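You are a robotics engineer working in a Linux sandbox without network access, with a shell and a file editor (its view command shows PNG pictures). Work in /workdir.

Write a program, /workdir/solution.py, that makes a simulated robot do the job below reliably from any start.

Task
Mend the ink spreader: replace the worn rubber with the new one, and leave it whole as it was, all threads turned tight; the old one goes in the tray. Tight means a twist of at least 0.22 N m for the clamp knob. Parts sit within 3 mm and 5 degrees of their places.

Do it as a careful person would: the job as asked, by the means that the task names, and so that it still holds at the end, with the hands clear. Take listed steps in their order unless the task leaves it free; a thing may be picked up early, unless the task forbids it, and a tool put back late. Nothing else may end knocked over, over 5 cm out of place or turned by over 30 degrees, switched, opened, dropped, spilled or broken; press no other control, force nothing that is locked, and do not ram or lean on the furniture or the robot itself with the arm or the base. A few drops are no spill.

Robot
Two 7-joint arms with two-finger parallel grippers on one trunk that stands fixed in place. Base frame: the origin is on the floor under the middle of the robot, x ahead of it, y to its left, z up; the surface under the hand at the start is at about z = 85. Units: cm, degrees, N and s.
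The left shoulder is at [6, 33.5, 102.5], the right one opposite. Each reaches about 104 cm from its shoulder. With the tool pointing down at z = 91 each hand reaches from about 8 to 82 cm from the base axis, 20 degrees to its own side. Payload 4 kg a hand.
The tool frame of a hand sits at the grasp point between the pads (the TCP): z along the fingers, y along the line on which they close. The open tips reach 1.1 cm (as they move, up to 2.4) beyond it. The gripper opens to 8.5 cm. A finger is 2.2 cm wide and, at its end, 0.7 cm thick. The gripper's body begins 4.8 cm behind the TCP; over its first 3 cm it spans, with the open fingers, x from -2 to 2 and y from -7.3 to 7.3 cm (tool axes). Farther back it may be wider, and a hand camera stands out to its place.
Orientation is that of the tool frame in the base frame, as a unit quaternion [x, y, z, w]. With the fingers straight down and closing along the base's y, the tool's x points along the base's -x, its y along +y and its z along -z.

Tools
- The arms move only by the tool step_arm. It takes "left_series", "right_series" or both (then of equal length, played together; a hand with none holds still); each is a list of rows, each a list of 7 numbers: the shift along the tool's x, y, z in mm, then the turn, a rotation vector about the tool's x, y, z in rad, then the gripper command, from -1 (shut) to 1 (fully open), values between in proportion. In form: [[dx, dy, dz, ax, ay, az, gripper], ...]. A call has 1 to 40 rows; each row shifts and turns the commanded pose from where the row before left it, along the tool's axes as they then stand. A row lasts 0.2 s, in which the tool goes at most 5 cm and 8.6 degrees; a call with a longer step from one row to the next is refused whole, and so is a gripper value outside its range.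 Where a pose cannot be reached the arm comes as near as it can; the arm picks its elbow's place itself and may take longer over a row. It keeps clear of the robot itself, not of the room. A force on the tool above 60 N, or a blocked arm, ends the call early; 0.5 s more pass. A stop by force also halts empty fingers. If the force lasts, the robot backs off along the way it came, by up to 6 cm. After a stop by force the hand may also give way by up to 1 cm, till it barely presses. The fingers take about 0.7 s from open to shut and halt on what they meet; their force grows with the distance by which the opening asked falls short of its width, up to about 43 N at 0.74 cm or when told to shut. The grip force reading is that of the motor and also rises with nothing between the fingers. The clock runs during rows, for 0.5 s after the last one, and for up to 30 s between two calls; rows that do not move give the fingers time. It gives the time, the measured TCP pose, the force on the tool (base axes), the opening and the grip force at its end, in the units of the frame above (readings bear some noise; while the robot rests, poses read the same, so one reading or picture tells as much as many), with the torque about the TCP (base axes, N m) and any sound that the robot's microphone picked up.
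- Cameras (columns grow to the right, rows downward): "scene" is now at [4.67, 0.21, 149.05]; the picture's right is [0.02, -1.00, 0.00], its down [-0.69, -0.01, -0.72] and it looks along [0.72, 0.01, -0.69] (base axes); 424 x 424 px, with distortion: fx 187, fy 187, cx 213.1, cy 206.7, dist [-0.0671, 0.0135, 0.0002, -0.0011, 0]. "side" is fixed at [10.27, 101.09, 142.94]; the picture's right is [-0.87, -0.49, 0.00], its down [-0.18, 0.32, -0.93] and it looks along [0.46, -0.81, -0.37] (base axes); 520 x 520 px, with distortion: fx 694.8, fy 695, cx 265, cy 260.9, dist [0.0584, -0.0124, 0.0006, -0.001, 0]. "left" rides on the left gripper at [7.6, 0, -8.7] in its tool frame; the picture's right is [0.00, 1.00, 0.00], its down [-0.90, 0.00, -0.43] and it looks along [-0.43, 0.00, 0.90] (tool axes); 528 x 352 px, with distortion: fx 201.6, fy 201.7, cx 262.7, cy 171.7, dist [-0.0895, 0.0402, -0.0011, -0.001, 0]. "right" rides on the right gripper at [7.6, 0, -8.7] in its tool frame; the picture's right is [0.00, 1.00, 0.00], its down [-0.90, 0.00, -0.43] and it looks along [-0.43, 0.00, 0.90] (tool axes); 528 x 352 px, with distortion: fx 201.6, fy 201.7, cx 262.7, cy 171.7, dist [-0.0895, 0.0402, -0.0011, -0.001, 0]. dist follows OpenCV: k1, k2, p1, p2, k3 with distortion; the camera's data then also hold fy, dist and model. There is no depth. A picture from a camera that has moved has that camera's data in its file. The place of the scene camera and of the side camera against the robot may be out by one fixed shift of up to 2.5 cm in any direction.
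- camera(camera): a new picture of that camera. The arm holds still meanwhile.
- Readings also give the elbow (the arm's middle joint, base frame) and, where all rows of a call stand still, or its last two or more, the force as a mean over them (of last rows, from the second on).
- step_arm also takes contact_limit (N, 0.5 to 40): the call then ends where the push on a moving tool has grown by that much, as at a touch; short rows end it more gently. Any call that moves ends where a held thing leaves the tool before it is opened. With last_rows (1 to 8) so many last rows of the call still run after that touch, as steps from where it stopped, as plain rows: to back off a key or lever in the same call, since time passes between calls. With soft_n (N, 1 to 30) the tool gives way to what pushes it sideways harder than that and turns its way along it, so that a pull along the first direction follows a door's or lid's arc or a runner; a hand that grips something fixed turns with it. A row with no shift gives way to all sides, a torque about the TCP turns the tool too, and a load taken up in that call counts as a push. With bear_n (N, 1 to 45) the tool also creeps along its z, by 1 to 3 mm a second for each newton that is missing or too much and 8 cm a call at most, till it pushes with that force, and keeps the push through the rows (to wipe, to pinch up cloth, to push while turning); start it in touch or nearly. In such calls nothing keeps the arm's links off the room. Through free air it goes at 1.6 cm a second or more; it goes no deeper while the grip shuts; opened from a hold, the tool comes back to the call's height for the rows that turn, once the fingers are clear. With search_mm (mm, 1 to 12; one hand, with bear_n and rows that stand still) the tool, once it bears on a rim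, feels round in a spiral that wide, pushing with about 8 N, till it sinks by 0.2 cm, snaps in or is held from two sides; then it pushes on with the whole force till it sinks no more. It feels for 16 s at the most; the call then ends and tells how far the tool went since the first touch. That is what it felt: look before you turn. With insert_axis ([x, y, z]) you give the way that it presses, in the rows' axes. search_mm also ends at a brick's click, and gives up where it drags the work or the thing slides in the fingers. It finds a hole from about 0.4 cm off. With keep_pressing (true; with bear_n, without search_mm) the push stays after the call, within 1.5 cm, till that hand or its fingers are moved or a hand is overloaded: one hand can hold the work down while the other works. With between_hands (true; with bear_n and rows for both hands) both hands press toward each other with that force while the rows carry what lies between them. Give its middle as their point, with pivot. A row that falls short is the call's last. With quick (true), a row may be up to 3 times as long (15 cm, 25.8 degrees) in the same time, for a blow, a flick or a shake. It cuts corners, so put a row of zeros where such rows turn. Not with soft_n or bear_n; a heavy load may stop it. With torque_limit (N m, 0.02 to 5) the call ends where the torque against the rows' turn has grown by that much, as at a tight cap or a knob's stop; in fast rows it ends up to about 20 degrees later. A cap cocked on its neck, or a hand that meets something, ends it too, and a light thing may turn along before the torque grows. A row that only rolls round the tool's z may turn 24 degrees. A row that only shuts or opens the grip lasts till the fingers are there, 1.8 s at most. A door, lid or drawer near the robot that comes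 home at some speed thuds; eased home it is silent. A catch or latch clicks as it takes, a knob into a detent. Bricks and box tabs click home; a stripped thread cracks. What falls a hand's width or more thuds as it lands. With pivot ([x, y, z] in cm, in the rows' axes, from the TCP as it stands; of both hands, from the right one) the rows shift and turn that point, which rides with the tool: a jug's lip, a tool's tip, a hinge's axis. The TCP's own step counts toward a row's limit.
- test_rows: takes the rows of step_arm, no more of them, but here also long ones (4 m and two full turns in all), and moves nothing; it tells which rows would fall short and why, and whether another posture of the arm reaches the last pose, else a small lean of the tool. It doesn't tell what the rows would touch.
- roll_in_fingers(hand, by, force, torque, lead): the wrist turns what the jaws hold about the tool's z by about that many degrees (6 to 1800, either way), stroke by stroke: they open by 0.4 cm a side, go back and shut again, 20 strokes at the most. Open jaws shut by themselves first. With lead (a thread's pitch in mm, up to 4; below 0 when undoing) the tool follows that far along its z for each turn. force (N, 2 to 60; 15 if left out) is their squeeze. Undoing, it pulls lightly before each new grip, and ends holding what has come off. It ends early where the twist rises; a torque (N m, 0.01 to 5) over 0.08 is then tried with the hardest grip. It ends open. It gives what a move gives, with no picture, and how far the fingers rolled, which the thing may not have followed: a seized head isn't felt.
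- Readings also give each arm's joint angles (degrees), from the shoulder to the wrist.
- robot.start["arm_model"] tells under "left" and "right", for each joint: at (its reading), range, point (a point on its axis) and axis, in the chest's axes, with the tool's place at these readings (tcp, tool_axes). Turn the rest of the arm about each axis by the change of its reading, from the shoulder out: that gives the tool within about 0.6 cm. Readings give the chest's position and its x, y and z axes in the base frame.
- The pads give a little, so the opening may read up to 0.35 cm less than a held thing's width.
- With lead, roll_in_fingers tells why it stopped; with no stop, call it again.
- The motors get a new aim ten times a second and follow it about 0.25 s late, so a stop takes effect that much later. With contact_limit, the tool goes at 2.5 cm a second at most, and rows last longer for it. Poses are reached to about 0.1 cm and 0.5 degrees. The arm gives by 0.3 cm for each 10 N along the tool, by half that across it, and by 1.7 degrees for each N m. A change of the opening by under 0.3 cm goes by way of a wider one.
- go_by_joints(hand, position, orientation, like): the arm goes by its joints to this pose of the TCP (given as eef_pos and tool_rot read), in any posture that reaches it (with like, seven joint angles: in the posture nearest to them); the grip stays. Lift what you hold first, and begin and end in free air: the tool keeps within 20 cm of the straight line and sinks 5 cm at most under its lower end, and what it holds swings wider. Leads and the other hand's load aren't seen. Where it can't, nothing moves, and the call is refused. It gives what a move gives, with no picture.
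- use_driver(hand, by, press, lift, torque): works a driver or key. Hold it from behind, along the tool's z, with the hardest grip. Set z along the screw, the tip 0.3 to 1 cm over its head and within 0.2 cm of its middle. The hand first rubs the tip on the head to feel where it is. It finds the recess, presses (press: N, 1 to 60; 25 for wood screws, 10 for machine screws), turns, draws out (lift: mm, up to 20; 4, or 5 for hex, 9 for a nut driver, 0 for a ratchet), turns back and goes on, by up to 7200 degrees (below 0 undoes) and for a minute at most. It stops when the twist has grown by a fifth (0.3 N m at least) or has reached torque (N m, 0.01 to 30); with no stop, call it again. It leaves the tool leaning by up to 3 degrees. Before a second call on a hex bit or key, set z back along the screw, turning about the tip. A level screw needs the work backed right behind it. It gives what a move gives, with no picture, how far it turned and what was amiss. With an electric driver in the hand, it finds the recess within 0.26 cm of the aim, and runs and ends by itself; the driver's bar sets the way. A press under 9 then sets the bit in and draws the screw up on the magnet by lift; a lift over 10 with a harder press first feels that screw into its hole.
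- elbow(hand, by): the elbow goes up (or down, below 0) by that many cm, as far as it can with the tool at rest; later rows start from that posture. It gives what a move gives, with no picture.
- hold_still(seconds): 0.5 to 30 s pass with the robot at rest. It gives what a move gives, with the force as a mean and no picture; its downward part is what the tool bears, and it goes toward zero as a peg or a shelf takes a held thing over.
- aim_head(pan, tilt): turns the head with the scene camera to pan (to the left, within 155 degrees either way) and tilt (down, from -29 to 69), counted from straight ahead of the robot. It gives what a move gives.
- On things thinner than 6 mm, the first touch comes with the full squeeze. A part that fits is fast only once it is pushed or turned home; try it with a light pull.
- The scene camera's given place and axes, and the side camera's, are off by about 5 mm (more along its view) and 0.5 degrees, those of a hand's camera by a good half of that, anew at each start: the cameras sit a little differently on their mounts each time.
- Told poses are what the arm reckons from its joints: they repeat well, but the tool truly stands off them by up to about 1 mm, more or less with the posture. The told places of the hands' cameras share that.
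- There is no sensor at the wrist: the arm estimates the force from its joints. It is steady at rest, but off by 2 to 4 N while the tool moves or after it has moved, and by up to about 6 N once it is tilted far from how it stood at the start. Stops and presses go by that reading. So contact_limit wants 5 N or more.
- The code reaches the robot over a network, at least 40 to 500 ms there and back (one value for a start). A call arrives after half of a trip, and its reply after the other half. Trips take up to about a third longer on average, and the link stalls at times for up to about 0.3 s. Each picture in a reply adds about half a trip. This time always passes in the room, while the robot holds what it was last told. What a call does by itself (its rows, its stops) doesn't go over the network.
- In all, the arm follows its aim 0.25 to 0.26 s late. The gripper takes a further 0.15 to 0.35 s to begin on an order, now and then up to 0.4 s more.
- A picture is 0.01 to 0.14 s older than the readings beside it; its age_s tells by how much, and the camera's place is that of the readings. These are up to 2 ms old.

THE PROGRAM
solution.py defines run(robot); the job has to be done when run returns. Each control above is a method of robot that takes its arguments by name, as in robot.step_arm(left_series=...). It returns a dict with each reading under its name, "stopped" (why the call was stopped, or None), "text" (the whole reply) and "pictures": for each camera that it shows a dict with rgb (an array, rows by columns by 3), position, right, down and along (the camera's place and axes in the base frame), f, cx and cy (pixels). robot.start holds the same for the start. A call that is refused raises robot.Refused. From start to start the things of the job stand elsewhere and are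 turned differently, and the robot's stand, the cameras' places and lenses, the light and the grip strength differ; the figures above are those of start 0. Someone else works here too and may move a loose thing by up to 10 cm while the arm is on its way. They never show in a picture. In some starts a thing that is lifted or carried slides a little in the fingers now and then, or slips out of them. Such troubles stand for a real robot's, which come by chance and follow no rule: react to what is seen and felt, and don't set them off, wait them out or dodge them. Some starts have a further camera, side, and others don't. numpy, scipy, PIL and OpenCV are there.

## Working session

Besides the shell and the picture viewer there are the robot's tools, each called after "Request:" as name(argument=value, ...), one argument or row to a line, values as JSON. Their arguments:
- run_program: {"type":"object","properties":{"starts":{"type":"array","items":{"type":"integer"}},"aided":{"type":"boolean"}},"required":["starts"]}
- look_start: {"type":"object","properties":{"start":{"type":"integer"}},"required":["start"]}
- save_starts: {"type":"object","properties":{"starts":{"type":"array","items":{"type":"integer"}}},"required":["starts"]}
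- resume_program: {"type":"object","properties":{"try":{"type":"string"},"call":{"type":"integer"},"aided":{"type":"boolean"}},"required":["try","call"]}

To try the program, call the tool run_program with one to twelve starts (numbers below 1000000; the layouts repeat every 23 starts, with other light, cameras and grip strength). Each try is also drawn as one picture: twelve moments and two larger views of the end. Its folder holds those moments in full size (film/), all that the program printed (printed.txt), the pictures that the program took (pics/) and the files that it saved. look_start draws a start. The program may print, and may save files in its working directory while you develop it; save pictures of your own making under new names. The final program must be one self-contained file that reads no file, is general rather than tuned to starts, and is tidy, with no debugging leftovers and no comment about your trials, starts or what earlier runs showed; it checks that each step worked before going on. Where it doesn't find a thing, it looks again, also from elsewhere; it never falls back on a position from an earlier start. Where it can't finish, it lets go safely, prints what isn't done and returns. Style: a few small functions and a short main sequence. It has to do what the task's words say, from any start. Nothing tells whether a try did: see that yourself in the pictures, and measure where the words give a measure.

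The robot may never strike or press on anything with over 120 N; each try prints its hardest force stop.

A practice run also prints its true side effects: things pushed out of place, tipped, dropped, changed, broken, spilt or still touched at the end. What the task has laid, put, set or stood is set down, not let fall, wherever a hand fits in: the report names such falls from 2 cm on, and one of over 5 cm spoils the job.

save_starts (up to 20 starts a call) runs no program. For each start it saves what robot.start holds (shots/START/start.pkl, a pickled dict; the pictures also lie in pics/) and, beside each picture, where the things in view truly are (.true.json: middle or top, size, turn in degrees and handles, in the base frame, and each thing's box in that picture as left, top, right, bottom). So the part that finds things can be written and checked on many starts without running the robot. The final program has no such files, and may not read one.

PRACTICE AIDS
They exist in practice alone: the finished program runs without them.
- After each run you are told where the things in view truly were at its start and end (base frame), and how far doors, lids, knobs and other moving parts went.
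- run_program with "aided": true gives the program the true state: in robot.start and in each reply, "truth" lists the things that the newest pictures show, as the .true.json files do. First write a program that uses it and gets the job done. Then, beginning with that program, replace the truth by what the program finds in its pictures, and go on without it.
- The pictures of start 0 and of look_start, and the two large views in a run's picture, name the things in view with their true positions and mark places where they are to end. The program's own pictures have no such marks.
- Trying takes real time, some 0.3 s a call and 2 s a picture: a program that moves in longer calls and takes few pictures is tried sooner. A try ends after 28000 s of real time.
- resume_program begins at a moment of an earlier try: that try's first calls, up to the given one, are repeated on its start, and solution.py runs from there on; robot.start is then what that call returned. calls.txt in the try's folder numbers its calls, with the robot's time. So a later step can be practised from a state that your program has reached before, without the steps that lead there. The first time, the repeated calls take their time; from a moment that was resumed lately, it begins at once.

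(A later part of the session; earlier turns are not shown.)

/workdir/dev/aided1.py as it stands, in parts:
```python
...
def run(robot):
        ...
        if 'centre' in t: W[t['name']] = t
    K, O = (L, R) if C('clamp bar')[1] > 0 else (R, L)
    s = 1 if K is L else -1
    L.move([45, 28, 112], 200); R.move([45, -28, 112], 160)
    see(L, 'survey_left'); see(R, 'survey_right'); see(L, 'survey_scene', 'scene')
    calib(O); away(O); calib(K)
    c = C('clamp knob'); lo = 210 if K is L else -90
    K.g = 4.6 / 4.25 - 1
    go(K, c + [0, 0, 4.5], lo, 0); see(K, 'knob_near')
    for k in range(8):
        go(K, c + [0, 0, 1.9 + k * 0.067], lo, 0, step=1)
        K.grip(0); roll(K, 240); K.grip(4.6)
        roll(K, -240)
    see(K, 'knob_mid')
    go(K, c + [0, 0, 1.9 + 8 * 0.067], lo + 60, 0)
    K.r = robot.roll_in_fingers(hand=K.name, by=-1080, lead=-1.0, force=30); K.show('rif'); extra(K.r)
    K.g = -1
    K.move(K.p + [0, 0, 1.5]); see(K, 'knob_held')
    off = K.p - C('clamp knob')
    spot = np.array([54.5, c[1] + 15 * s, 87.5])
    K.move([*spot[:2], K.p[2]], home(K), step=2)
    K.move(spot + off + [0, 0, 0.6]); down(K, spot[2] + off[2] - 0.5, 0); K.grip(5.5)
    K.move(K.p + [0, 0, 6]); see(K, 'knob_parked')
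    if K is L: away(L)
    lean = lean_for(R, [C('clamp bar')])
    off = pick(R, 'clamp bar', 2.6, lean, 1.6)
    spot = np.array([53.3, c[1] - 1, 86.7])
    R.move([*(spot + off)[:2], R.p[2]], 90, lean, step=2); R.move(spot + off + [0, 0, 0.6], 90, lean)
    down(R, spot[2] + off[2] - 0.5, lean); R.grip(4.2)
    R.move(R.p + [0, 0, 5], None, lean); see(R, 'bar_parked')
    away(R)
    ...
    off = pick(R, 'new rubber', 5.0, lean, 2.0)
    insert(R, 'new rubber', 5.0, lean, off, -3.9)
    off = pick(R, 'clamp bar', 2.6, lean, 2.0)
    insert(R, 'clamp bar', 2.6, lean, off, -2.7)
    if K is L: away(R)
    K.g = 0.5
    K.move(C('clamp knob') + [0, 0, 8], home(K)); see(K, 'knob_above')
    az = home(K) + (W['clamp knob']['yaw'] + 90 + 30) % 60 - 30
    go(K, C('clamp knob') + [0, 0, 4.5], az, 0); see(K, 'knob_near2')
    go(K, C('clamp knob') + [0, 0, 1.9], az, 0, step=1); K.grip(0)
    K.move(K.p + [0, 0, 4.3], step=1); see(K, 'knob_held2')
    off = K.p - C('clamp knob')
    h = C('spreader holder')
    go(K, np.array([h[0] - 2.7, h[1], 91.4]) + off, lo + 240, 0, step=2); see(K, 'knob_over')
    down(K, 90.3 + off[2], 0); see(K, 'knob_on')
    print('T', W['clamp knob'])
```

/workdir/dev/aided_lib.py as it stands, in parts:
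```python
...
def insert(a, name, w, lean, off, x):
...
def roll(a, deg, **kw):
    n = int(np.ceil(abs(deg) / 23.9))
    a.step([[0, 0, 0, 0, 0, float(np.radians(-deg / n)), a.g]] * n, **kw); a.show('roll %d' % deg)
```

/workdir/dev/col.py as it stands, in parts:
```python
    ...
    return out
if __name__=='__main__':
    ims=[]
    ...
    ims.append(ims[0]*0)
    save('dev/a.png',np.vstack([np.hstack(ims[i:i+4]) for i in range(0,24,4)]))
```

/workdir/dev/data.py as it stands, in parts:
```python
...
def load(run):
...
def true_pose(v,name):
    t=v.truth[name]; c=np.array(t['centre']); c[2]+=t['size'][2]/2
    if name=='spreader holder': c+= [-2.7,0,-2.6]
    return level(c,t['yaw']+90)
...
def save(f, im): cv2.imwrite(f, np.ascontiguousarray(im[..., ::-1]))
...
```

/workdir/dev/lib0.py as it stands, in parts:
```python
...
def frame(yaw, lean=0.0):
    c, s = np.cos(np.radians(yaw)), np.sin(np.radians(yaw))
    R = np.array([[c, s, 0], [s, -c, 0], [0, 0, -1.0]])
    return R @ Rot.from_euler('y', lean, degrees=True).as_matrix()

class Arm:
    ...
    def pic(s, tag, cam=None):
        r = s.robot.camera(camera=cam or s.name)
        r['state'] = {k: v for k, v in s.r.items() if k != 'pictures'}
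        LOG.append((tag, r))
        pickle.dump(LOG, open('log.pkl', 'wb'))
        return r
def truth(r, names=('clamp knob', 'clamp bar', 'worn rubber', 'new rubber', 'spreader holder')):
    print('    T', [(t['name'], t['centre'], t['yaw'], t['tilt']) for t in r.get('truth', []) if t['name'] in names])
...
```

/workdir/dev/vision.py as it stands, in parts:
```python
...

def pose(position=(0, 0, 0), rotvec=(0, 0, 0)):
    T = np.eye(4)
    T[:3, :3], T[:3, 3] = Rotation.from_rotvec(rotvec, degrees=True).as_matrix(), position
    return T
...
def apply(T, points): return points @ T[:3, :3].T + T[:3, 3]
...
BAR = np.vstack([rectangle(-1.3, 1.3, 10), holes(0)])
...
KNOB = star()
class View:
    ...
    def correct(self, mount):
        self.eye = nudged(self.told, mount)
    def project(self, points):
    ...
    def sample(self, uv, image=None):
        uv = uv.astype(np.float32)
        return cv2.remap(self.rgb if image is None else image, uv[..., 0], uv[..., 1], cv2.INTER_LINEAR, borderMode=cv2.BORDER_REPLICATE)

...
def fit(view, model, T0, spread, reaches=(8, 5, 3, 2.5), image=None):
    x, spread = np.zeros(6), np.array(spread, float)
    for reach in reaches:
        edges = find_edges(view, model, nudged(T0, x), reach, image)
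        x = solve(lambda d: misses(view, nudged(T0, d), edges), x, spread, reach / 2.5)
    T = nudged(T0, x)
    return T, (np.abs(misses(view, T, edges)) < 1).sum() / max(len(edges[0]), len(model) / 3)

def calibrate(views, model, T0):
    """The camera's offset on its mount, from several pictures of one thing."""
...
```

Request:
resume_program(
  try="008_start0",
  call=164,
  aided=true,
)

```text
start 0: the program ran to its end; ended at 367 s after 63 calls; force stops 0; side effects: sq knob is still touched; picture: runs/015_start0/film.png
truly, at the start (base frame, cm): new rubber middle [72.0, -23.0, 87.4], turned -90.0 degrees; clamp bar middle [62.0, 1.0, 88.4], turned -90.0 degrees; clamp knob middle [62.0, 1.0, 90.2], turned -90.0 degrees; worn rubber middle [60.8, 1.0, 87.4], turned -90.0 degrees; tray top [73.5, 25.0, 86.6], turned -90.0 degrees; spreader holder middle [64.7, 1.0, 87.9], turned -90.0 degrees; tray middle [73.5, 25.0, 87.4], turned -90.0 degrees; spreader parts board middle [65.0, 1.0, 86.0], turned -90.0 degrees
truly, at the end (base frame, cm): new rubber middle [61.1, 1.1, 87.4], turned -90.0 degrees; clamp bar middle [62.3, 1.1, 88.4], turned -90.0 degrees; clamp knob middle [62.5, 1.1, 91.7], turned 60.0 degrees; worn rubber middle [73.5, 24.9, 87.0], turned -90.0 degrees; tray top [73.5, 24.9, 86.6], turned -90.0 degrees; spreader holder middle [64.9, 1.1, 87.9], turned -90.0 degrees; spreader parts board middle [65.2, 1.0, 86.0], turned -90.0 degrees; tray middle [73.5, 24.9, 87.4], turned -90.0 degrees; spreader leaflet middle [96.7, 7.9, 98.3], turned -91.0 degrees; front panel of the first station middle [42.7, -68.2, 85.0], its own corners [[38.8, -52.4, 85.0], [38.4, -82.5, 85.0], [49.0, -84.9, 85.0], [50.2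, -53.0, 85.0]], 100% lying open; fabric panel middle [97.0, -24.2, 85.0], its own corners [[82.7, -28.9, 85.0], [111.6, -27.9, 85.0], [111.2, -16.9, 85.0], [82.3, -17.9, 85.0]], 100% lying open
start [62.02, 0.88, 92.76] F [-0.7, -2.2, 1.7] op 3.2 K [62.0, 1.1, 90.8] 30.0 0 H [64.7, 1.1, 87.9] 0 stopped in row 4 (left ha
up [62.07, 1.03, 93.39] F [-0.6, -0.2, 1.2] op 3.2 K [62.1, 1.2, 91.5] 30.0 1 H [64.7, 1.1, 87.9] 0 
over (0.0, 0.1) [62.0, 0.94, 93.41] F [-0.1, 0.2, 0.6] op 3.2 K [62.0, 1.1, 91.5] 30.0 1 H [64.7, 1.1, 87.9] 0 
  on [61.99, 0.88, 92.75] F [-0.4, -0.3, 1.9] op 3.2 K [62.0, 1.1, 90.8] 30.0 0 H [64.7, 1.1, 87.9] 0 stopped in row 9 (left ha
  rolled [61.99, 1.02, 92.73] F [-4.8, 1.6, 4.1] op 3.2 K [62.1, 1.1, 90.8] -90.0 0 H [64.8, 1.1, 87.9] 0 
  pulled [62.02, 0.97, 92.86] F [0.2, 0.5, -5.5] op 3.2 K [62.1, 1.0, 90.9] -90.0 1 H [64.7, 1.0, 88.0] 1 
  freed [62.05, 0.97, 93.75] F [-0.8, -0.1, -0.1] op 3.2 K [62.0, 1.2, 91.8] 60.0 0 H [64.7, 1.1, 87.9] 0 
over (0.2, 0.1) [62.19, 0.95, 93.29] F [-0.3, 0.2, 0.5] op 3.2 K [62.2, 1.2, 91.4] 30.0 0 H [64.7, 1.1, 87.9] 0 
  on [62.04, 0.91, 92.76] F [-3.7, 0.2, 2.3] op 3.2 K [62.1, 1.1, 90.8] 30.0 0 H [64.8, 1.1, 87.9] 0 stopped in row 8 (left ha
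  rolled [62.02, 1.06, 92.71] F [-4.5, 1.4, 1.9] op 3.2 K [62.1, 1.1, 90.8] -90.0 0 H [64.8, 1.1, 87.9] 0 
  pulled [62.09, 1.05, 92.87] F [-2.0, 1.1, -5.8] op 3.2 K [62.2, 1.1, 90.9] -90.0 1 H [64.8, 1.1, 88.0] 1 
  freed [62.17, 0.98, 93.7] F [0.0, 0.3, 0.4] op 3.2 K [62.1, 1.2, 91.8] 60.0 0 H [64.8, 1.1, 87.9] 0 
over (0.3, 0.1) [62.3, 0.93, 93.43] F [0.2, -0.2, 0.6] op 3.2 K [62.3, 1.1, 91.5] 30.0 0 H [64.8, 1.1, 87.9] 0 
  on [62.18, 0.89, 92.78] F [-3.3, -0.9, 1.0] op 3.2 K [62.2, 1.1, 90.8] 30.0 0 H [64.9, 1.1, 87.9] 0 stopped in row 9 (left ha
  rolled [62.14, 1.04, 92.8] F [-5.7, 4.0, 1.6] op 3.2 K [62.2, 1.1, 90.8] -90.0 0 H [64.9, 1.1, 87.9] 0 
  pulled [62.17, 1.04, 92.9] F [-3.4, 2.3, -4.1] op 3.2 K [62.2, 1.1, 90.9] -90.0 1 H [64.9, 1.1, 88.0] 1 
  freed [62.32, 0.9, 93.83] F [0.6, -0.4, -1.0] op 3.2 K [62.2, 1.1, 91.9] 60.0 0 H [64.9, 1.1, 87.9] 0 
over (0.45, 0.1) [62.48, 0.91, 93.37] F [-0.3, 1.3, -0.4] op 3.2 K [62.5, 1.1, 91.4] 30.0 0 H [64.9, 1.1, 87.9] 0 
  on [62.49, 0.91, 92.88] F [-0.7, 0.6, 1.0] op 3.2 K [62.5, 1.1, 90.9] 30.0 0 H [64.9, 1.1, 87.9] 0 stopped in row 8 (left ha
  rolled [62.49, 0.88, 92.91] F [1.3, -0.9, 2.1] op 3.2 K [62.6, 1.0, 90.9] -90.0 0 H [64.9, 1.1, 87.9] 0 
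  pulled [62.49, 0.95, 93.28] F [1.5, -0.6, -0.2] op 3.2 K [62.6, 1.0, 91.3] -90.0 0 H [64.9, 1.1, 87.9] 0 
  freed [62.5, 0.9, 93.68] F [0.0, 0.7, 0.5] op 3.2 K [62.4, 1.1, 91.7] 60.0 0 H [64.9, 1.1, 87.9] 0
```

```bash
cd /workdir; cat > dev/t.py <<'E'
from data import *
np.set_printoptions(precision=2,suppress=True,linewidth=200)
def calibrated(st):
    D=load(f'008_start{st}'); M={}
    for h in ('left','right'):
        vs=[D[f'cal{k}{h}'] for k in range(4)]
        M[h]=calibrate(vs,BAR,true_pose(vs[3],'clamp bar'))[0]
    for v in D.values():
        if v.cam in M: v.correct(M[v.cam])
    return D
def ortho(v,T,hx,hy,res):
    X,Y=np.meshgrid(np.arange(-hx,hx,res),np.arange(hy,-hy,-res))
    im=v.sample(v.project(apply(T,np.stack([X,Y,0*X],-1))),v.pic['rgb'])
    return np.ascontiguousarray(im)
if __name__=='__main__':
    rows=[]
    for st in (0,6,8):
        D=calibrated(st); ims=[]
        for tag in ('knob_near','knob_parked','knob_near2','knob_held2','knob_over'):
            v=D[tag]; T,q=fit(v,KNOB,true_pose(v,'clamp knob'),(1,1,.01,.01,.01,10))
            im=ortho(v,T,3,3,0.02); im=(255*(im/255.)**0.6).astype(np.uint8)
            for p in KNOB: cv2.circle(im,(int((p[0]+3)/.02),int((3-p[1])/.02)),1,(0,255,0),-1)
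            cv2.putText(im,'%s %.2f'%(tag,q),(4,14),0,0.5,(255,0,255)); ims.append(im)
        rows.append(np.hstack(ims))
    save('dev/a.png',np.vstack(rows))
E
python3 dev/t.py
```

```text
(no output)
```

View /workdir/dev/a.png

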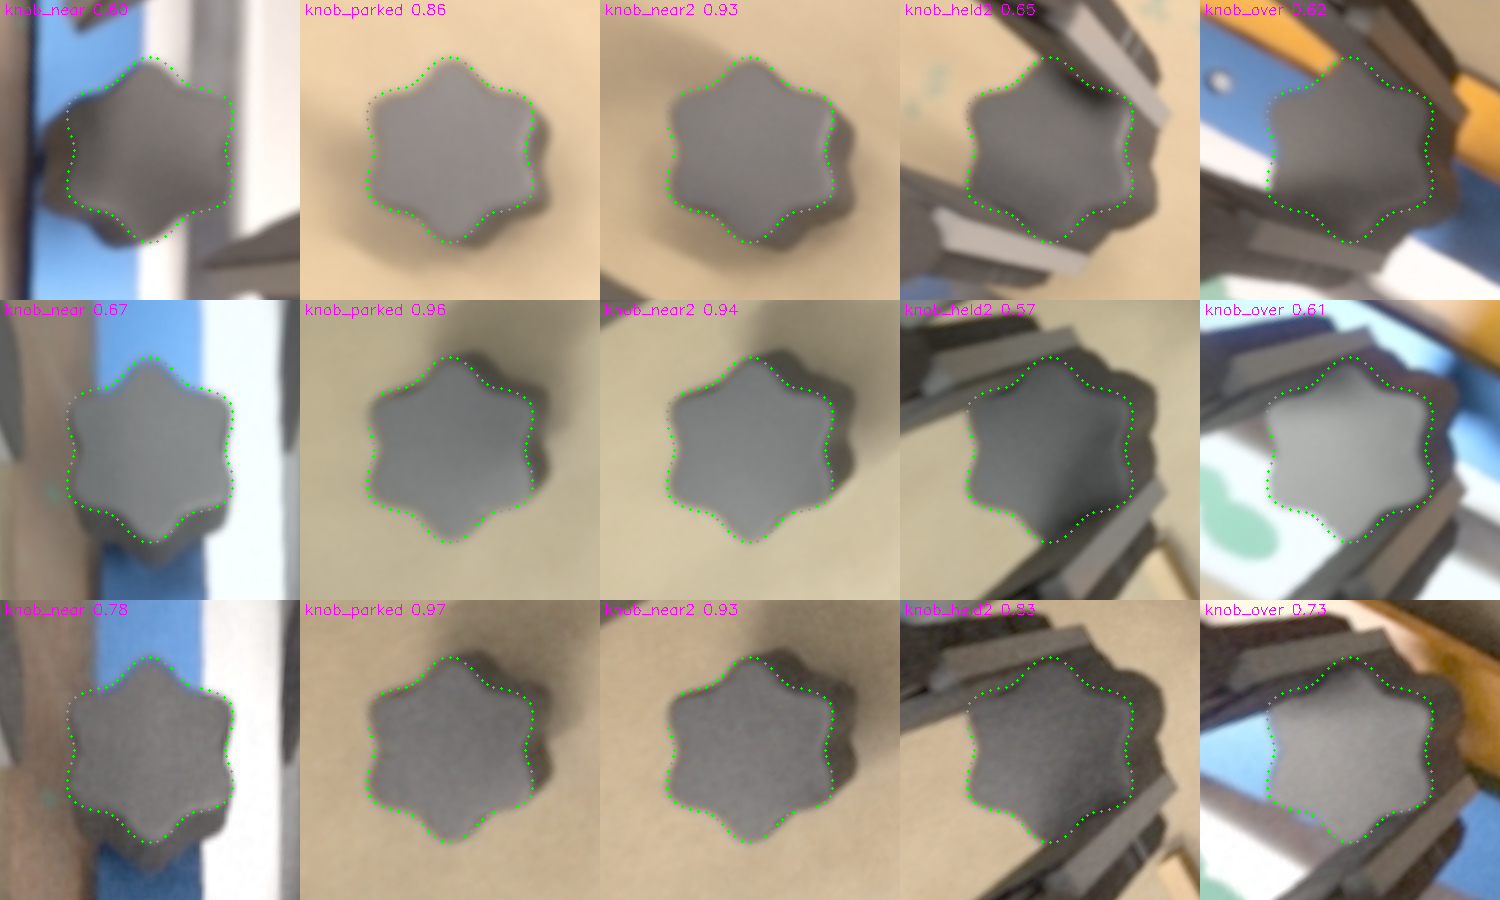

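```bash
cd /workdir; grep -n roll_in runs/005_start0/calls.txt | head -5 | cut -c1-250; grep -n "rif\|>>" runs/005_start0/printed.txt | head -8 | cut -c1-260
cat > dev/p1.py <<'E'
"""Mend the ink spreader: knob off, bar off, worn rubber into the tray, new rubber on, bar on, knob tight.

Lengths are in cm, angles in degrees, and poses are 4 x 4 matrices in the base frame. A part's own frame lies in the
middle of its top face, with y along its length and x across it, toward the spreader's handle.
"""
from dataclasses import dataclass

import cv2
import numpy as np
from scipy.spatial.transform import Rotation


class Mishap(Exception):
    """A step went wrong and may be tried again."""


# ---------------------------------------------------------------- poses

def pose(position=(0, 0, 0), rotvec=(0, 0, 0)):
    T = np.eye(4)
    T[:3, :3], T[:3, 3] = Rotation.from_rotvec(rotvec, degrees=True).as_matrix(), position
    return T


def level(position, yaw=0):
    return pose(position, (0, 0, yaw))


def downward(position, azimuth, lean=0):
    """A tool pose with the fingers down, the camera toward azimuth, and the fingers leaning toward the camera."""
    return level(position, azimuth) @ pose(rotvec=(180, 0, 0)) @ pose(rotvec=(0, lean, 0))


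def nudged(T, change):
    return T @ pose(change[:3], change[3:])


def at_height(T, z):
    return pose((0, 0, z - T[2, 3])) @ T


def apply(T, points):
    return points @ T[:3, :3].T + T[:3, 3]


def wrap(angle, period=360):
    return (angle + period / 2) % period - period / 2


def yaw_of(T):
    return np.degrees(np.arctan2(-T[0, 1], T[1, 1]))


def tilt_of(T):
    return np.degrees(np.arccos(min(T[2, 2], 1)))


def apart(A, B):
    return np.linalg.norm(A[:2, 3] - B[:2, 3])


def tip_reach(opening):
    """How far the fingertips stand out beyond the TCP."""
    return np.sqrt(5.715 ** 2 - (opening / 2 - 0.55) ** 2) - 3.26


# ---------------------------------------------------------------- parts
# An outline is a list of edge points: x, y, z, the outward normal's x and y, and how much lower the visible edge
# lies where that side faces the camera (nan: it gives no clear edge then).

def line(a, b, normal, drop, gap):
    count = int(np.linalg.norm(np.subtract(b, a)) / gap)
    return [[*p, 0, *normal, drop] for p in np.linspace(a, b, count + 2)[1:-1]]


def rectangle(width, length, drop=np.nan, corner=0.0):
    x, y = width / 2, length / 2
    sides = [line((s * x, corner - y), (s * x, y - corner), (s, 0), drop, 0.4) for s in (-1, 1)]
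    ends = [line((corner - x, s * y), (x - corner, s * y), (0, s), drop, 0.25) for s in (-1, 1)]
    return np.vstack(sides + ends)


def strip(width, holes_x):
    ring = [(np.cos(a), np.sin(a)) for a in np.radians(np.arange(0, 360, 30))]
    holes = [[holes_x + 0.35 * c, y + 0.35 * s, 0, -c, -s, 0] for y in (-7, 0, 7) for c, s in ring]
    return np.vstack([rectangle(width, 20), holes])


def star():
    a = np.radians(np.arange(0, 360, 5))
    points = (1.68 + 0.17 * np.cos(6 * a))[:, None] * np.c_[np.sin(a), np.cos(a)]
    dx, dy = (np.roll(points, -1, 0) - np.roll(points, 1, 0)).T
    return np.c_[points, 0 * a, np.c_[-dy, dx] / np.hypot(dx, dy)[:, None], 0 * a + 1.3]


@dataclass(eq=False)
class Part:
    name: str
    outline: np.ndarray
    colour: tuple
    width: float
    length: float
    height: float
    grip_depth: float = 0.7
    period: float = 180  # a turn that leaves its contour the same


KNOB = Part('clamp knob', star(), (80, 78, 78), 3.2, 3.2, 2.6, grip_depth=1.75, period=60)
BAR = Part('clamp bar', strip(2.6, 0), (60, 115, 190), 2.6, 20, 1.0, grip_depth=0.8)
WORN = Part('worn rubber', strip(5, 1.2), (135, 105, 88), 5, 20, 0.9)
NEW = Part('new rubber', strip(5, 1.2), (250, 180, 90), 5, 20, 0.9)
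PLATE = Part('holder', rectangle(6.2, 20), (235, 235, 235), 6.2, 20, 0.8)
TRAY = Part('tray', rectangle(8.5, 22.6, corner=0.8), (210, 70, 65), 8.5, 22.6, 2.4)


# ---------------------------------------------------------------- seeing

class View:
    """A picture of a hand's camera, with what the hand and its load hide in it."""

    def __init__(self, picture, tool, opening, mount, load=None):
        self.picture, self.tool, self.opening, self.load = picture, tool, opening, load
        self.rgb = cv2.GaussianBlur(picture['rgb'].astype(np.float32), (0, 0), 0.6)
        self.told = np.eye(4)
        self.told[:3] = np.transpose([picture[key] for key in ('right', 'down', 'along', 'position')])
        self.eye = nudged(self.told, mount)

    def project(self, points):
        q = (points - self.eye[:3, 3]) @ self.eye[:3, :3]
        x, y = np.moveaxis(np.clip(q[..., :2] / np.maximum(q[..., 2:], 1e-3), -3, 3), -1, 0)
        k1, k2, p1, p2, k3 = self.picture['dist']
        r2 = x * x + y * y
        gain = 1 + r2 * (k1 + r2 * (k2 + r2 * k3))
        u = x * gain + 2 * p1 * x * y + p2 * (r2 + 2 * x * x)
        v = y * gain + 2 * p2 * x * y + p1 * (r2 + 2 * y * y)
        return np.stack([self.picture['f'] * u + self.picture['cx'], self.picture['fy'] * v + self.picture['cy']], -1)

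    def sample(self, pixels):
        u, v = np.moveaxis(pixels.astype(np.float32), -1, 0)
        return cv2.remap(self.rgb, u, v, cv2.INTER_LINEAR, borderMode=cv2.BORDER_REPLICATE)

    def crossing(self, points, frame, axis, value):
        """Where the lines of sight cross a plane of a frame, and whether that is in front of the points."""
        eye, q = (apply(np.linalg.inv(frame), p) for p in (self.eye[:3, 3], points))
        share = (value - eye[axis]) / np.minimum(q[..., axis] - eye[axis], -1e-6)
        return np.moveaxis(eye + share[..., None] * (q - eye), -1, 0), share < 1.02

    def sees(self, points, part=None):
        pixels = self.project(points)
        seen = ((pixels > 4) & (pixels < np.array(self.rgb.shape[1::-1]) - 4)).all(-1)
        gap, tips = self.opening / 2 - 0.15, tip_reach(self.opening)
        for depth in (1.9, 1.1, 0.0, -1.1):
            (_, y, z), ahead = self.crossing(points, self.tool, 0, depth)
            out = np.abs(y) - gap
            finger = (depth < 1.5) & (out < 1.7) & (z < tips + 0.2)
            links = z < tips - 2.8 - 0.6 * np.maximum(out - 2.5, 0)
            seen &= ~(ahead & ((out > 0) & (finger | links) | (z < -4.6)))
        if self.load and self.load[0] is not part:
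            held, T = self.load
            for depth in (0, -held.height):
                (x, y, _), ahead = self.crossing(points, T, 2, depth)
                seen &= ~(ahead & (np.abs(x) < held.width / 2 + 0.3) & (np.abs(y) < held.length / 2 + 0.3))
        return seen


def likeness(rgb, colour):
    """From 0 to 1: how much pixels look like a colour, mainly by their hue."""
    total, wanted = rgb.sum(-1) + 1, sum(colour)
    hue = np.linalg.norm(rgb / total[..., None] - np.divide(colour, wanted), axis=-1)
    return np.exp(-(hue / 0.11) ** 2 - np.log(total / wanted) ** 2)


def colour_match(view, part, T):
    x, y = np.meshgrid(np.linspace(-0.4, 0.4, 5) * part.width, np.linspace(-0.4, 0.4, 15) * part.length)
    points = apply(T, np.stack([x, y, 0 * x], -1))
    seen = view.sees(points, part)
    return likeness(view.sample(view.project(points)), part.colour)[seen].sum() / max(seen.sum(), 5)


def find_edges(view, part, T, reach):
    """The outline points in sight, their normals in the picture, and the first edge met outward along each."""
    local, normal = part.outline[:, :3].copy(), part.outline[:, [3, 4, 2]]
    to_eye = apply(np.linalg.inv(T), view.eye[:3, 3]) - local
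    facing = (normal * to_eye).sum(1) > 0.03 * np.linalg.norm(to_eye, axis=1)
    local[facing, 2] -= part.outline[facing, 5]
    keep = ~np.isnan(local[:, 2])
    keep[keep] = view.sees(apply(T, local[keep]), part)
    local, normal = local[keep], normal[keep]
    if not keep.any():
        return local, np.zeros((0, 2)), np.zeros((0, 2)), np.zeros(0, bool)
    pixels = view.project(apply(T, local))
    along = view.project(apply(T, local + 0.02 * np.cross([0, 0, 1], normal))) - pixels
    along /= np.linalg.norm(along, axis=1)[:, None] + 1e-9
    out = np.c_[along[:, 1], -along[:, 0]]
    steps = np.arange(-reach - 1, reach + 1.01, 0.25)
    rays = pixels[:, None] + steps[:, None] * out[:, None]
    profile = sum(view.sample(rays + side * along[:, None]) for side in (-0.8, 0, 0.8)) / 3
    slope = np.linalg.norm(profile[:, 6:] - profile[:, :-6], axis=2)
    a, b, c = slope[:, :-2], slope[:, 1:-1], slope[:, 2:]
    peaks = (b >= a) & (b > c) & (b > 7) & (b > 0.45 * slope.max(1, keepdims=True))
    first = np.arange(len(local)), peaks.argmax(1)
    shift = steps[4:-4][first[1]] + 0.125 * (a - c)[first] / np.minimum((a - 2 * b + c)[first], -1e-6)
    return local, out, pixels + shift[:, None] * out, peaks.any(1)


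def misses(view, T, edges):
    local, out, target, found = edges
    return ((view.project(apply(T, local)) - target) * out).sum(1)[found]


def solve(residuals, x, spread, scale):
    """Robust least squares, with a prior of the given spread round zero."""
    prior = 1 / np.square(spread)
    for _ in range(3):
        r = residuals(x)
        J = np.transpose([(residuals(x + 1e-3 * e) - r) / 1e-3 for e in np.eye(len(x))])
        weighted = J.T / (1 + (r / scale) ** 2) ** 2
        x = x - np.linalg.solve(weighted @ J + np.diag(prior), weighted @ r + prior * x)
    return x


FLAT = (1, 1, 1e-3, 1e-3, 1e-3, 10)
FREE = (1, 1, 1, 5, 0.3, 10)


def fit(view, part, guess, spread=FLAT, reaches=(8, 5, 3, 2.5)):
    """The pose near a guess that best explains the part's edges, and the share of them that it explains."""
    x = np.zeros(6)
    for reach in reaches:
        edges = find_edges(view, part, nudged(guess, x), reach)
        x = solve(lambda change: misses(view, nudged(guess, change), edges), x, spread, reach / 2.5)
    T = nudged(guess, x)
    return T, (np.abs(misses(view, T, edges)) < 1).sum() / max(len(edges[0]), len(part.outline) / 3)


def candidates(view, part, centre, radius, count=4, cell=0.2):
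    """Level poses round centre at which the part's contour and colour best match the picture seen from above."""
    half = int((np.hypot(part.width, part.length) / 2 + 0.5) / cell)
    ticks = np.arange(-half - int(radius / cell), half + int(radius / cell) + 1) * cell
    points = centre + np.stack([*np.meshgrid(ticks, ticks), np.zeros((len(ticks),) * 2)], -1)
    rgb, seen = view.sample(view.project(points)), view.sees(points, part)
    gradient = cv2.Sobel(rgb, -1, 1, 0) + 1j * cv2.Sobel(rgb, -1, 0, 1)
    edge = seen * (gradient ** 2).sum(-1) / ((np.abs(gradient) ** 2).sum(-1) + 100 ** 2)
    maps = [cv2.GaussianBlur(np.float32(m), (0, 0), 0.8)
            for m in (edge.real, edge.imag, seen * likeness(rgb, part.colour))]
    contour = part.outline[part.outline[:, 5] != 0]
    scores, yaws = [], np.arange(0, part.period, 3 if part.length > 10 else 10)
    for yaw in yaws:
        turn = np.exp(1j * np.radians(yaw))
        spots, normals = (contour[:, [0, 3]] + 1j * contour[:, [1, 4]]).T * turn
        cells = np.int32(np.round(np.c_[spots.real, spots.imag] / cell)) + half
        rim, face = np.zeros((2 * half + 1,) * 2, complex), np.zeros((2 * half + 1,) * 2, np.float32)
        np.add.at(rim, (cells[:, 1], cells[:, 0]), normals ** 2 / len(cells))
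        cv2.fillConvexPoly(face, cv2.convexHull(cells), 1)
        kernels = rim.real, rim.imag, 0.5 * face / face.sum()
        scores.append(sum(cv2.matchTemplate(m, np.float32(k), cv2.TM_CCORR) for m, k in zip(maps, kernels)))
    best, turns, points = np.max(scores, 0), yaws[np.argmax(scores, 0)], points[half:-half, half:-half]
    for _ in range(count):
        row, column = np.unravel_index(best.argmax(), best.shape)
        yield level(points[row, column], turns[row, column])
        cv2.circle(best, (int(column), int(row)), int(1.2 / cell), 0, -1)


def search(view, part, guess, radius, spread=FLAT):
    """The part's pose within radius of a guess, or None."""
    fits = [fit(view, part, T @ level((0, 0, 0), half_turn), spread, (5, 3, 2.5))
            for T in candidates(view, part, guess[:3, 3], radius) for half_turn in (0, 180)]
    rated = [(quality, colour_match(view, part, T), T) for T, quality in fits]
    quality, colour, T = max(rated, key=lambda r: r[0] + 0.5 * r[1])
    return T, quality, colour


def calibrate(views, poses):
    """The camera's offset on its mount and the bar's pose, from the bar as fitted in each of several views."""
    edges = [find_edges(view, BAR, T, 2.5) for view, T in zip(views, poses)]

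    def residuals(x):
        for view in views:
            view.eye = nudged(view.told, x[:6])
        return np.concatenate([misses(view, nudged(poses[0], x[6:]), e) for view, e in zip(views, edges)])

    x = np.zeros(12)
    for scale in (10, 4, 1.5, 1):
        x = solve(residuals, x, (0.3,) * 6 + (5, 5, 5, 1e-3, 1e-3, 20), scale)
    return x[:6], nudged(poses[0], x[6:]), np.median(np.abs(residuals(x)))
E
cat > dev/d2.py <<'E'
import sys; sys.path.insert(0,'dev')
import pickle, time
from p1 import *
np.set_printoptions(precision=2,suppress=True,linewidth=200)
NAME={KNOB:'clamp knob',BAR:'clamp bar',WORN:'worn rubber',NEW:'new rubber',PLATE:'spreader holder',TRAY:'tray'}
def load(run):
    out={}
    for tag,r in pickle.load(open(f'runs/{run}/log.pkl','rb')):
        cam,pic=list(r['pictures'].items())[0]; st=r['state']
        if cam not in('left','right'): continue
        tool=np.eye(4); tool[:3,:3]=Rotation.from_quat(st[cam+'_tool_rot']).as_matrix(); tool[:3,3]=st[cam+'_eef_pos']
        v=View(pic,tool,st[cam+'_opening'],np.zeros(6)); v.cam=cam; v.truth={t['name']:t for t in r.get('truth',[]) if 'centre' in t}
        while tag in out: tag+='2'
        out[tag]=v
    return out
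def true_pose(v,part):
    t=v.truth[NAME[part]]; c=np.array(t['centre']); c[2]+=t['size'][2]/2
    if part is PLATE: c+= [-2.2,0,-2.6]
    return level(c,t['yaw']+90)
def calibrated(st,show=False):
    D=load(f'008_start{st}'); M={}
    for h in ('left','right'):
        vs=[D[f'cal{k}{h}'] for k in (3,0,1,2)]; T0=true_pose(vs[0],BAR)
        R=[search(v,BAR,T0,2) for v in vs]
        ps=[T@level((0,0,0),180*round((yaw_of(T0)-yaw_of(T))/180)) for T,q,c in R]
        M[h],T,e=calibrate(vs,ps)
        if show: print(st,h,M[h],T[:3,3]-T0[:3,3],'%.2f'%e,np.array([r[1:] for r in R]).ravel())
    for v in D.values(): v.eye=nudged(v.told,M[v.cam])
    return D
def save(f, im): cv2.imwrite(f, np.ascontiguousarray(im[..., ::-1]))
def draw(v,part,T,sc=2):
    im=cv2.resize(v.picture['rgb'],None,fx=sc,fy=sc,interpolation=cv2.INTER_CUBIC)
    local,n,tg,found=find_edges(v,part,T,2.5)
    for p,q,f in zip(v.project(apply(T,local)),tg,found):
        cv2.circle(im,tuple(np.round((p+.5)*sc-.5).astype(int).tolist()),1,(0,255,0) if f and np.linalg.norm(p-q)<1 else (255,0,255),-1)
    return im
E
cat > dev/t.py <<'E'
from d2 import *
for st in (0,5,6,8):
    D=calibrated(st,True)
    for tag,part,rad,load_ in [('survey_left',BAR,35,0),('survey_right',BAR,35,0),('survey_left',TRAY,35,0),('survey_right',NEW,35,0),('knob_near',KNOB,10,0),('knob_parked',KNOB,12,0),('knob_near2',KNOB,12,0),('clamp bar_above',BAR,12,0),('clamp bar_near',BAR,12,0),('clamp bar_above2',BAR,12,0),('worn rubber_above',WORN,12,0),('worn rubber_near',WORN,12,0),('holder',PLATE,12,0),('new rubber_above',NEW,12,0),('new rubber_done',NEW,12,0),('tray_done',TRAY,12,0),('tray_done',WORN,12,0),('tray_beside',TRAY,12,WORN),('tray_over',TRAY,12,WORN),('new rubber_over',PLATE,12,NEW),('clamp bar_over',NEW,12,BAR),('knob_over',BAR,12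,KNOB)]:
        v=D[tag]
        if NAME[part] not in v.truth: print('   no truth',tag); continue
        T0=true_pose(v,part); v.load=(load_,true_pose(v,load_)) if load_ else None
        t=time.time(); T,q,c=search(v,part,pose((3,-4,0))@T0,rad); t=time.time()-t
        T1,q1=fit(v,part,T0)
        print('   %-18s %-11s'%(tag,part.name),T[:2,3]-T0[:2,3],'yaw %6.1f q %.2f c %.2f  %.1fs | fit'%(wrap(yaw_of(T)-yaw_of(T0),360 if part in (NEW,WORN) else part.period),q,c,t),T1[:2,3]-T0[:2,3],'%.1f q %.2f'%(yaw_of(T1)-yaw_of(T0),q1))
E
python3 dev/t.py
```

```text
8:8 38.4 s roll_in_fingers
10:10 77.7 s roll_in_fingers
12:12 117.7 s roll_in_fingers
14:14 157.1 s roll_in_fingers
16:16 196.3 s roll_in_fingers
7:   >> fingers rolled: -360.0 | strokes: 3
11:   >> fingers rolled: -360.0 | strokes: 3
15:   >> fingers rolled: -360.0 | strokes: 3
19:   >> fingers rolled: -360.0 | strokes: 3
23:   >> fingers rolled: -360.0 | strokes: 3
27:   >> fingers rolled: -360.0 | strokes: 3
31:   >> fingers rolled: -230.0 | strokes: 2 | stopped: it has come off its thread and is still held
0 left [ 0.24  0.06  0.2  -0.08  0.09 -0.07] [ 0.05 -0.06 -0.09] 0.18 [0.69 0.63 0.49 0.34 0.64 0.67 0.68 0.66]
0 right [ 0.   -0.08 -0.13 -0.08  0.2  -0.13] [-0.05  0.03  0.03] 0.13 [0.69 0.62 0.52 0.38 0.64 0.57 0.68 0.67]
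   survey_left        clamp bar   [-2.54  0.96] yaw   -0.1 q 0.61 c 0.01  0.4s | fit [ 0.88 -0.14] 0.1 q 0.53
   survey_right       clamp bar   [0.6  0.15] yaw    0.7 q 0.57 c 0.39  0.3s | fit [0.66 0.13] -0.0 q 0.52
   survey_left        tray        [-2.4   2.07] yaw   -0.4 q 0.97 c 0.72  0.3s | fit [0.63 0.  ] -0.0 q 0.88
   survey_right       new rubber  [ 0.02 -0.01] yaw   -0.3 q 0.78 c 0.88  0.3s | fit [ 0.02 -1.47] -0.2 q 0.61
   knob_near          clamp knob  [-0.05 -0.08] yaw    1.6 q 0.57 c 0.80  0.0s | fit [ 0.08 -0.09] 0.8 q 0.56
   knob_parked        clamp knob  [ 0.06 -0.1 ] yaw   -0.3 q 0.97 c 0.86  0.0s | fit [ 0.06 -0.1 ] -0.3 q 0.97
   knob_near2         clamp knob  [ 0.06 -0.06] yaw   -0.4 q 0.96 c 0.89  0.1s | fit [ 0.06 -0.06] -0.5 q 0.96
   clamp bar_above    clamp bar   [-0.07  0.07] yaw    0.0 q 0.81 c 0.88  0.1s | fit [-0.07  0.07] 0.0 q 0.81
   clamp bar_near     clamp bar   [-0.08  0.06] yaw    0.0 q 0.87 c 0.84  0.1s | fit [-0.08  0.06] 0.0 q 0.87
   clamp bar_above2   clamp bar   [-0.03  0.01] yaw   -0.1 q 1.00 c 0.89  0.1s | fit [-0.03  0.01] -0.1 q 1.00
   worn rubber_above  worn rubber [ 0.03 -0.04] yaw    0.1 q 0.86 c 0.85  0.1s | fit [ 0.03 -0.04] 0.1 q 0.87
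   worn rubber_near   worn rubber [-0.01 -0.03] yaw    0.1 q 0.85 c 0.81  0.1s | fit [-0.01 -0.03] 0.1 q 0.85
   holder             holder      [-0.05  0.05] yaw   -0.1 q 0.97 c 0.97  0.1s | fit [-0.05  0.05] -0.1 q 0.96
   new rubber_above   new rubber  [-0.04  0.02] yaw   -0.1 q 0.95 c 0.68  0.1s | fit [-0.04  0.02] -0.1 q 0.95
   new rubber_done    new rubber  [-0.11  0.03] yaw   -0.0 q 0.94 c 0.68  0.1s | fit [-0.11  0.03] -0.0 q 0.94
   tray_done          tray        [ 0.14 -0.11] yaw   -0.1 q 0.79 c 0.20  0.3s | fit [-0.2   0.22] -0.1 q 0.52
   tray_done          worn rubber [0.11 0.  ] yaw   -0.1 q 0.78 c 0.82  0.1s | fit [-0.03  0.01] -1.1 q 0.54
   tray_beside        tray        [-1.83  0.78] yaw   -0.2 q 0.93 c 0.61  0.3s | fit [-0.21  0.79] 1.3 q 0.69
   tray_over          tray        [-0.17  0.39] yaw    0.1 q 0.95 c 0.19  0.3s | fit [-0.17 -0.  ] 0.1 q 0.93
   new rubber_over    holder      [ 5.28 -0.1 ] yaw   -0.1 q 0.68 c 0.88  0.1s | fit [-0.26  0.08] -1.1 q 0.61
   clamp bar_over     new rubber  [6.83 2.42] yaw    0.6 q 0.66 c 0.05  0.1s | fit [-0.45 -0.05] -2.2 q 0.41
   knob_over          clamp bar   [ 0.04 -0.14] yaw   -0.0 q 0.85 c 0.69  0.1s | fit [ 0.04 -0.14] -0.1 q 0.86
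5 left [-0.04  0.01 -0.38 -0.11  0.08 -0.14] [-0.06 -0.08 -0.16] 0.19 [0.59 0.66 0.51 0.37 0.56 0.63 0.59 0.71]
5 right [-0.04  0.47  0.29 -0.04 -0.03 -0.46] [-0.04 -0.13 -0.19] 0.25 [0.6  0.69 0.53 0.58 0.55 0.61 0.68 0.64]
   survey_left        clamp bar   [-2.78  0.84] yaw    0.2 q 0.65 c 0.07  0.3s | fit [0.53 0.11] 0.8 q 0.59
   survey_right       clamp bar   [ 0.3  -2.08] yaw    0.0 q 0.64 c 0.42  0.3s | fit [ 0.31 -0.52] -0.2 q 0.60
   survey_left        tray        [-0.05  0.14] yaw    0.3 q 0.90 c 0.75  0.3s | fit [ 1.14 -0.14] -7.3 q 0.58
   survey_right       new rubber  [-1.08 -0.2 ] yaw -176.8 q 0.73 c 0.61  0.3s | fit [-0.36 -0.26] -1.0 q 0.32
   knob_near          clamp knob  [-0.09 -0.13] yaw    0.7 q 0.65 c 0.89  0.0s | fit [-0.06 -0.12] -0.4 q 0.62
   knob_parked        clamp knob  [-0.1  -0.08] yaw    0.4 q 0.97 c 0.94  0.0s | fit [-0.1  -0.08] 0.4 q 0.97
   knob_near2         clamp knob  [ 4.78 -9.29] yaw    5.4 q 0.28 c 0.51  0.0s | fit [-0.17 -0.13] -0.2 q 0.62
   clamp bar_above    clamp bar   [-0.02 -0.23] yaw    0.2 q 0.76 c 0.91  0.1s | fit [-0.02 -0.23] 0.2 q 0.76
   clamp bar_near     clamp bar   [-0.03 -0.22] yaw    0.2 q 0.87 c 0.88  0.1s | fit [-0.03 -0.22] 0.2 q 0.88
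   clamp bar_above2   clamp bar   [ 0.02 -0.1 ] yaw    0.2 q 0.84 c 0.89  0.1s | fit [ 0.02 -0.15] 0.2 q 0.85
   worn rubber_above  worn rubber [-0.12 -0.13] yaw    0.5 q 0.81 c 0.92  0.1s | fit [-0.12 -0.13] 0.5 q 0.81
   worn rubber_near   worn rubber [-0.14 -0.08] yaw    0.3 q 0.75 c 0.90  0.1s | fit [-0.14 -0.08] 0.3 q 0.76
   holder             holder      [-0.02  0.05] yaw   -0.3 q 0.53 c 0.94  0.1s | fit [-0.05 -0.2 ] 0.0 q 0.51
   new rubber_above   new rubber  [-0.06 -0.13] yaw    0.2 q 0.98 c 0.64  0.1s | fit [-0.06 -0.13] 0.2 q 0.98
   new rubber_done    new rubber  [-0.06 -0.1 ] yaw    0.2 q 0.89 c 0.67  0.1s | fit [-0.06 -0.1 ] 0.2 q 0.88
   tray_done          tray        [ 0.02 -2.46] yaw    0.3 q 0.81 c 0.17  0.3s | fit [ 0.01 -0.06] 0.3 q 0.73
   tray_done          worn rubber [-0.05 -0.11] yaw    0.6 q 0.95 c 0.92  0.1s | fit [-0.05 -0.11] 0.6 q 0.95
   tray_beside        tray        [ 0.89 -0.02] yaw    0.3 q 0.90 c 0.27  0.3s | fit [-0.19 -0.02] 0.3 q 0.70
   tray_over          tray        [-0.3   0.21] yaw    0.7 q 0.51 c 0.10  0.3s | fit [-0.1 -0. ] 0.1 q 0.36
   new rubber_over    holder      [ 5.06 -0.14] yaw    0.7 q 0.87 c 0.88  0.1s | fit [-0.1  -0.24] 0.1 q 0.55
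   clamp bar_over     new rubber  [ 6.72 -0.32] yaw    0.7 q 0.62 c 0.01  0.1s | fit [-0.01 -0.12] 0.2 q 0.56
   knob_over          clamp bar   [-0.03 -0.14] yaw    0.4 q 0.87 c 0.81  0.1s | fit [-0.03 -0.14] 0.4 q 0.87
6 left [-0.1   0.33  0.12 -0.08  0.18  0.08] [ 0.1  -0.04 -0.13] 0.15 [0.7  0.61 0.49 0.39 0.54 0.58 0.68 0.69]
6 right [-0.21 -0.09 -0.11  0.11  0.1  -0.38] [-0.08  0.12 -0.23] 0.18 [0.59 0.68 0.49 0.41 0.54 0.63 0.71 0.67]
   survey_left        clamp bar   [-2.66  0.26] yaw   -0.1 q 0.59 c 0.02  0.3s | fit [0.7  0.42] -0.0 q 0.64
   survey_right       clamp bar   [ 0.41 -0.04] yaw    0.5 q 0.56 c 0.48  0.3s | fit [ 0.41 -0.04] 0.5 q 0.57
   survey_left        tray        [0.5  0.44] yaw    2.1 q 0.74 c 0.65  0.3s | fit [0.49 0.44] 1.9 q 0.76
   survey_right       new rubber  [-0.15  0.24] yaw    0.3 q 0.84 c 0.55  0.3s | fit [-0.14 -0.64] 0.3 q 0.60
   knob_near          clamp knob  [-0.06 -0.17] yaw   -1.5 q 0.67 c 0.90  0.0s | fit [-0.06 -0.17] -1.5 q 0.67
   knob_parked        clamp knob  [-0.03  0.19] yaw    0.1 q 0.97 c 0.93  0.0s | fit [-0.03  0.19] 0.1 q 0.97
   knob_near2         clamp knob  [-0.04  0.2 ] yaw    0.1 q 0.79 c 0.92  0.0s | fit [-0.05  0.2 ] 0.4 q 0.83
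   clamp bar_above    clamp bar   [-0.09 -0.04] yaw    0.3 q 0.79 c 0.90  0.1s | fit [-0.09 -0.04] 0.3 q 0.79
   clamp bar_near     clamp bar   [-0.11 -0.03] yaw    0.2 q 0.86 c 0.85  0.1s | fit [-0.11 -0.03] 0.2 q 0.87
   clamp bar_above2   clamp bar   [-0.02 -0.02] yaw    0.2 q 0.84 c 0.90  0.1s | fit [-0.02 -0.03] 0.2 q 0.84
   worn rubber_above  worn rubber [ 0.09 -0.02] yaw    0.2 q 0.85 c 0.89  0.1s | fit [ 0.09 -0.02] 0.2 q 0.85
   worn rubber_near   worn rubber [ 0.09 -0.01] yaw    0.2 q 0.80 c 0.79  0.1s | fit [ 0.09 -0.01] 0.2 q 0.80
   holder             holder      [ 0.02 -0.  ] yaw   -0.4 q 0.51 c 0.98  0.1s | fit [-0.01 -0.  ] -0.5 q 0.45
   new rubber_above   new rubber  [-0.02  0.06] yaw    0.2 q 0.82 c 0.68  0.1s | fit [-0.02  0.05] 0.2 q 0.82
   new rubber_done    new rubber  [-0.12  0.07] yaw    0.4 q 0.89 c 0.78  0.1s | fit [-0.12  0.07] 0.4 q 0.89
   tray_done          tray        [0.17 1.21] yaw   -0.1 q 0.75 c 0.04  0.3s | fit [ 0.17 -0.  ] -0.3 q 0.72
   tray_done          worn rubber [0.05 0.07] yaw   -0.5 q 0.51 c 0.77  0.1s | fit [0.1  0.08] 0.5 q 0.83
   tray_beside        tray        [-0.25  0.27] yaw    0.2 q 0.93 c 0.47  0.3s | fit [-0.03  0.08] -1.0 q 0.72
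   tray_over          tray        [-0.11 -0.  ] yaw   -0.1 q 0.70 c 0.21  0.3s | fit [-0.11  0.  ] -0.1 q 0.66
   new rubber_over    holder      [ 5.07 -0.1 ] yaw    0.8 q 0.81 c 0.88  0.1s | fit [-0.26  0.03] -0.5 q 0.61
   clamp bar_over     new rubber  [6.61 3.08] yaw    0.9 q 0.64 c 0.04  0.1s | fit [-0.37 -0.01] -2.1 q 0.34
   knob_over          clamp bar   [-0.21 -0.06] yaw    0.4 q 0.63 c 0.85  0.1s | fit [-0.21 -0.06] 0.3 q 0.65
8 left [-0.41  0.05 -0.24  0.03 -0.2   0.25] [-0.05  0.04 -0.28] 0.17 [0.64 0.67 0.53 0.42 0.58 0.63 0.69 0.72]
8 right [ 0.07 -0.25 -0.23  0.15 -0.11 -0.17] [-0.13  0.09  0.05] 0.20 [0.7  0.65 0.57 0.43 0.65 0.58 0.66 0.68]
   survey_left        clamp bar   [-2.95 -1.28] yaw   -0.1 q 0.62 c 0.05  0.3s | fit [0.44 0.53] 0.0 q 0.54
   survey_right       clamp bar   [0.39 0.  ] yaw    0.7 q 0.59 c 0.43  0.3s | fit [ 0.46 -0.01] 0.1 q 0.56
   survey_left        tray        [-0.01 -0.  ] yaw    0.4 q 0.87 c 0.74  0.3s | fit [ 0.01 -0.01] 0.4 q 0.87
   survey_right       new rubber  [-0.11 -0.01] yaw   -0.0 q 0.82 c 0.96  0.3s | fit [-0.11 -1.2 ] 0.2 q 0.69
   knob_near          clamp knob  [-0.16  0.11] yaw   -0.2 q 0.86 c 0.93  0.0s | fit [-0.15  0.11] -0.3 q 0.88
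   knob_parked        clamp knob  [-0.1   0.09] yaw    0.1 q 0.97 c 0.91  0.1s | fit [-0.1   0.09] 0.0 q 0.97
   knob_near2         clamp knob  [-0.14  0.13] yaw   -0.2 q 0.93 c 0.91  0.1s | fit [-0.14  0.13] -0.2 q 0.93
   clamp bar_above    clamp bar   [-0.17  0.16] yaw    0.0 q 0.81 c 0.90  0.1s | fit [-0.17  0.16] 0.0 q 0.80
   clamp bar_near     clamp bar   [-0.17  0.15] yaw    0.0 q 0.81 c 0.83  0.1s | fit [-0.17  0.14] 0.0 q 0.83
   clamp bar_above2   clamp bar   [-0.16  0.02] yaw   -0.1 q 0.99 c 0.90  0.1s | fit [-0.16  0.02] -0.1 q 0.99
   worn rubber_above  worn rubber [-0.09 -0.06] yaw   -0.2 q 0.62 c 0.91  0.1s | fit [-0.1  -0.05] -0.2 q 0.65
   worn rubber_near   worn rubber [-0.09  0.18] yaw   -0.1 q 0.62 c 0.86  0.1s | fit [-0.11  0.17] -0.3 q 0.63
   holder             holder      [-0.17  0.12] yaw   -0.0 q 0.93 c 0.95  0.1s | fit [-0.17  0.12] 0.0 q 0.91
   new rubber_above   new rubber  [-0.07  0.11] yaw   -0.0 q 0.85 c 0.70  0.1s | fit [-0.08  0.11] -0.0 q 0.86
   new rubber_done    new rubber  [-0.15  0.1 ] yaw    0.0 q 0.74 c 0.23  0.1s | fit [-0.15  0.1 ] 0.0 q 0.73
   tray_done          tray        [ 0.09 -2.21] yaw   -0.7 q 0.59 c 0.03  0.3s | fit [0.09 0.  ] -0.4 q 0.55
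   tray_done          worn rubber [-0.11  0.18] yaw    0.2 q 0.71 c 0.70  0.1s | fit [-0.11  0.18] 0.2 q 0.71
   tray_beside        tray        [-2.02  0.18] yaw   -0.3 q 0.90 c 0.75  0.3s | fit [-0.27  0.16] -0.3 q 0.78
   tray_over          tray        [0.15 0.41] yaw   -1.9 q 0.46 c 0.02  0.3s | fit [ 0.01 -0.02] -1.1 q 0.44
   new rubber_over    holder      [ 5.16 -0.03] yaw    0.2 q 0.73 c 0.92  0.1s | fit [-0.3   0.16] -0.9 q 0.61
   clamp bar_over     new rubber  [ 5.82 -0.45] yaw  179.4 q 0.75 c 0.02  0.1s | fit [-0.08  0.02] -0.7 q 0.60
   knob_over          clamp bar   [-0.59 -0.37] yaw   -2.1 q 0.50 c 0.85  0.1s | fit [ 0.1  -0.33] 3.1 q 0.38
```

```bash
cd /workdir; cat > dev/t2.py <<'E'
from d2 import *
ims=[]
for st,tag,part,ld in [(5,'holder',PLATE,0),(6,'holder',PLATE,0),(0,'new rubber_over',PLATE,NEW),(6,'clamp bar_over',NEW,BAR),(8,'knob_over',BAR,KNOB),(8,'tray_over',TRAY,WORN)]:
    D=calibrated(st); v=D[tag]; v.load=(ld,true_pose(v,ld)) if ld else None
    T,q=fit(v,part,true_pose(v,part)); ims.append(draw(v,part,T,2)[:620,230:830])
save('dev/a.png',np.vstack([np.hstack(ims[:3]),np.hstack(ims[3:])]))
E
python3 dev/t2.py
```

```text
(no output)
```

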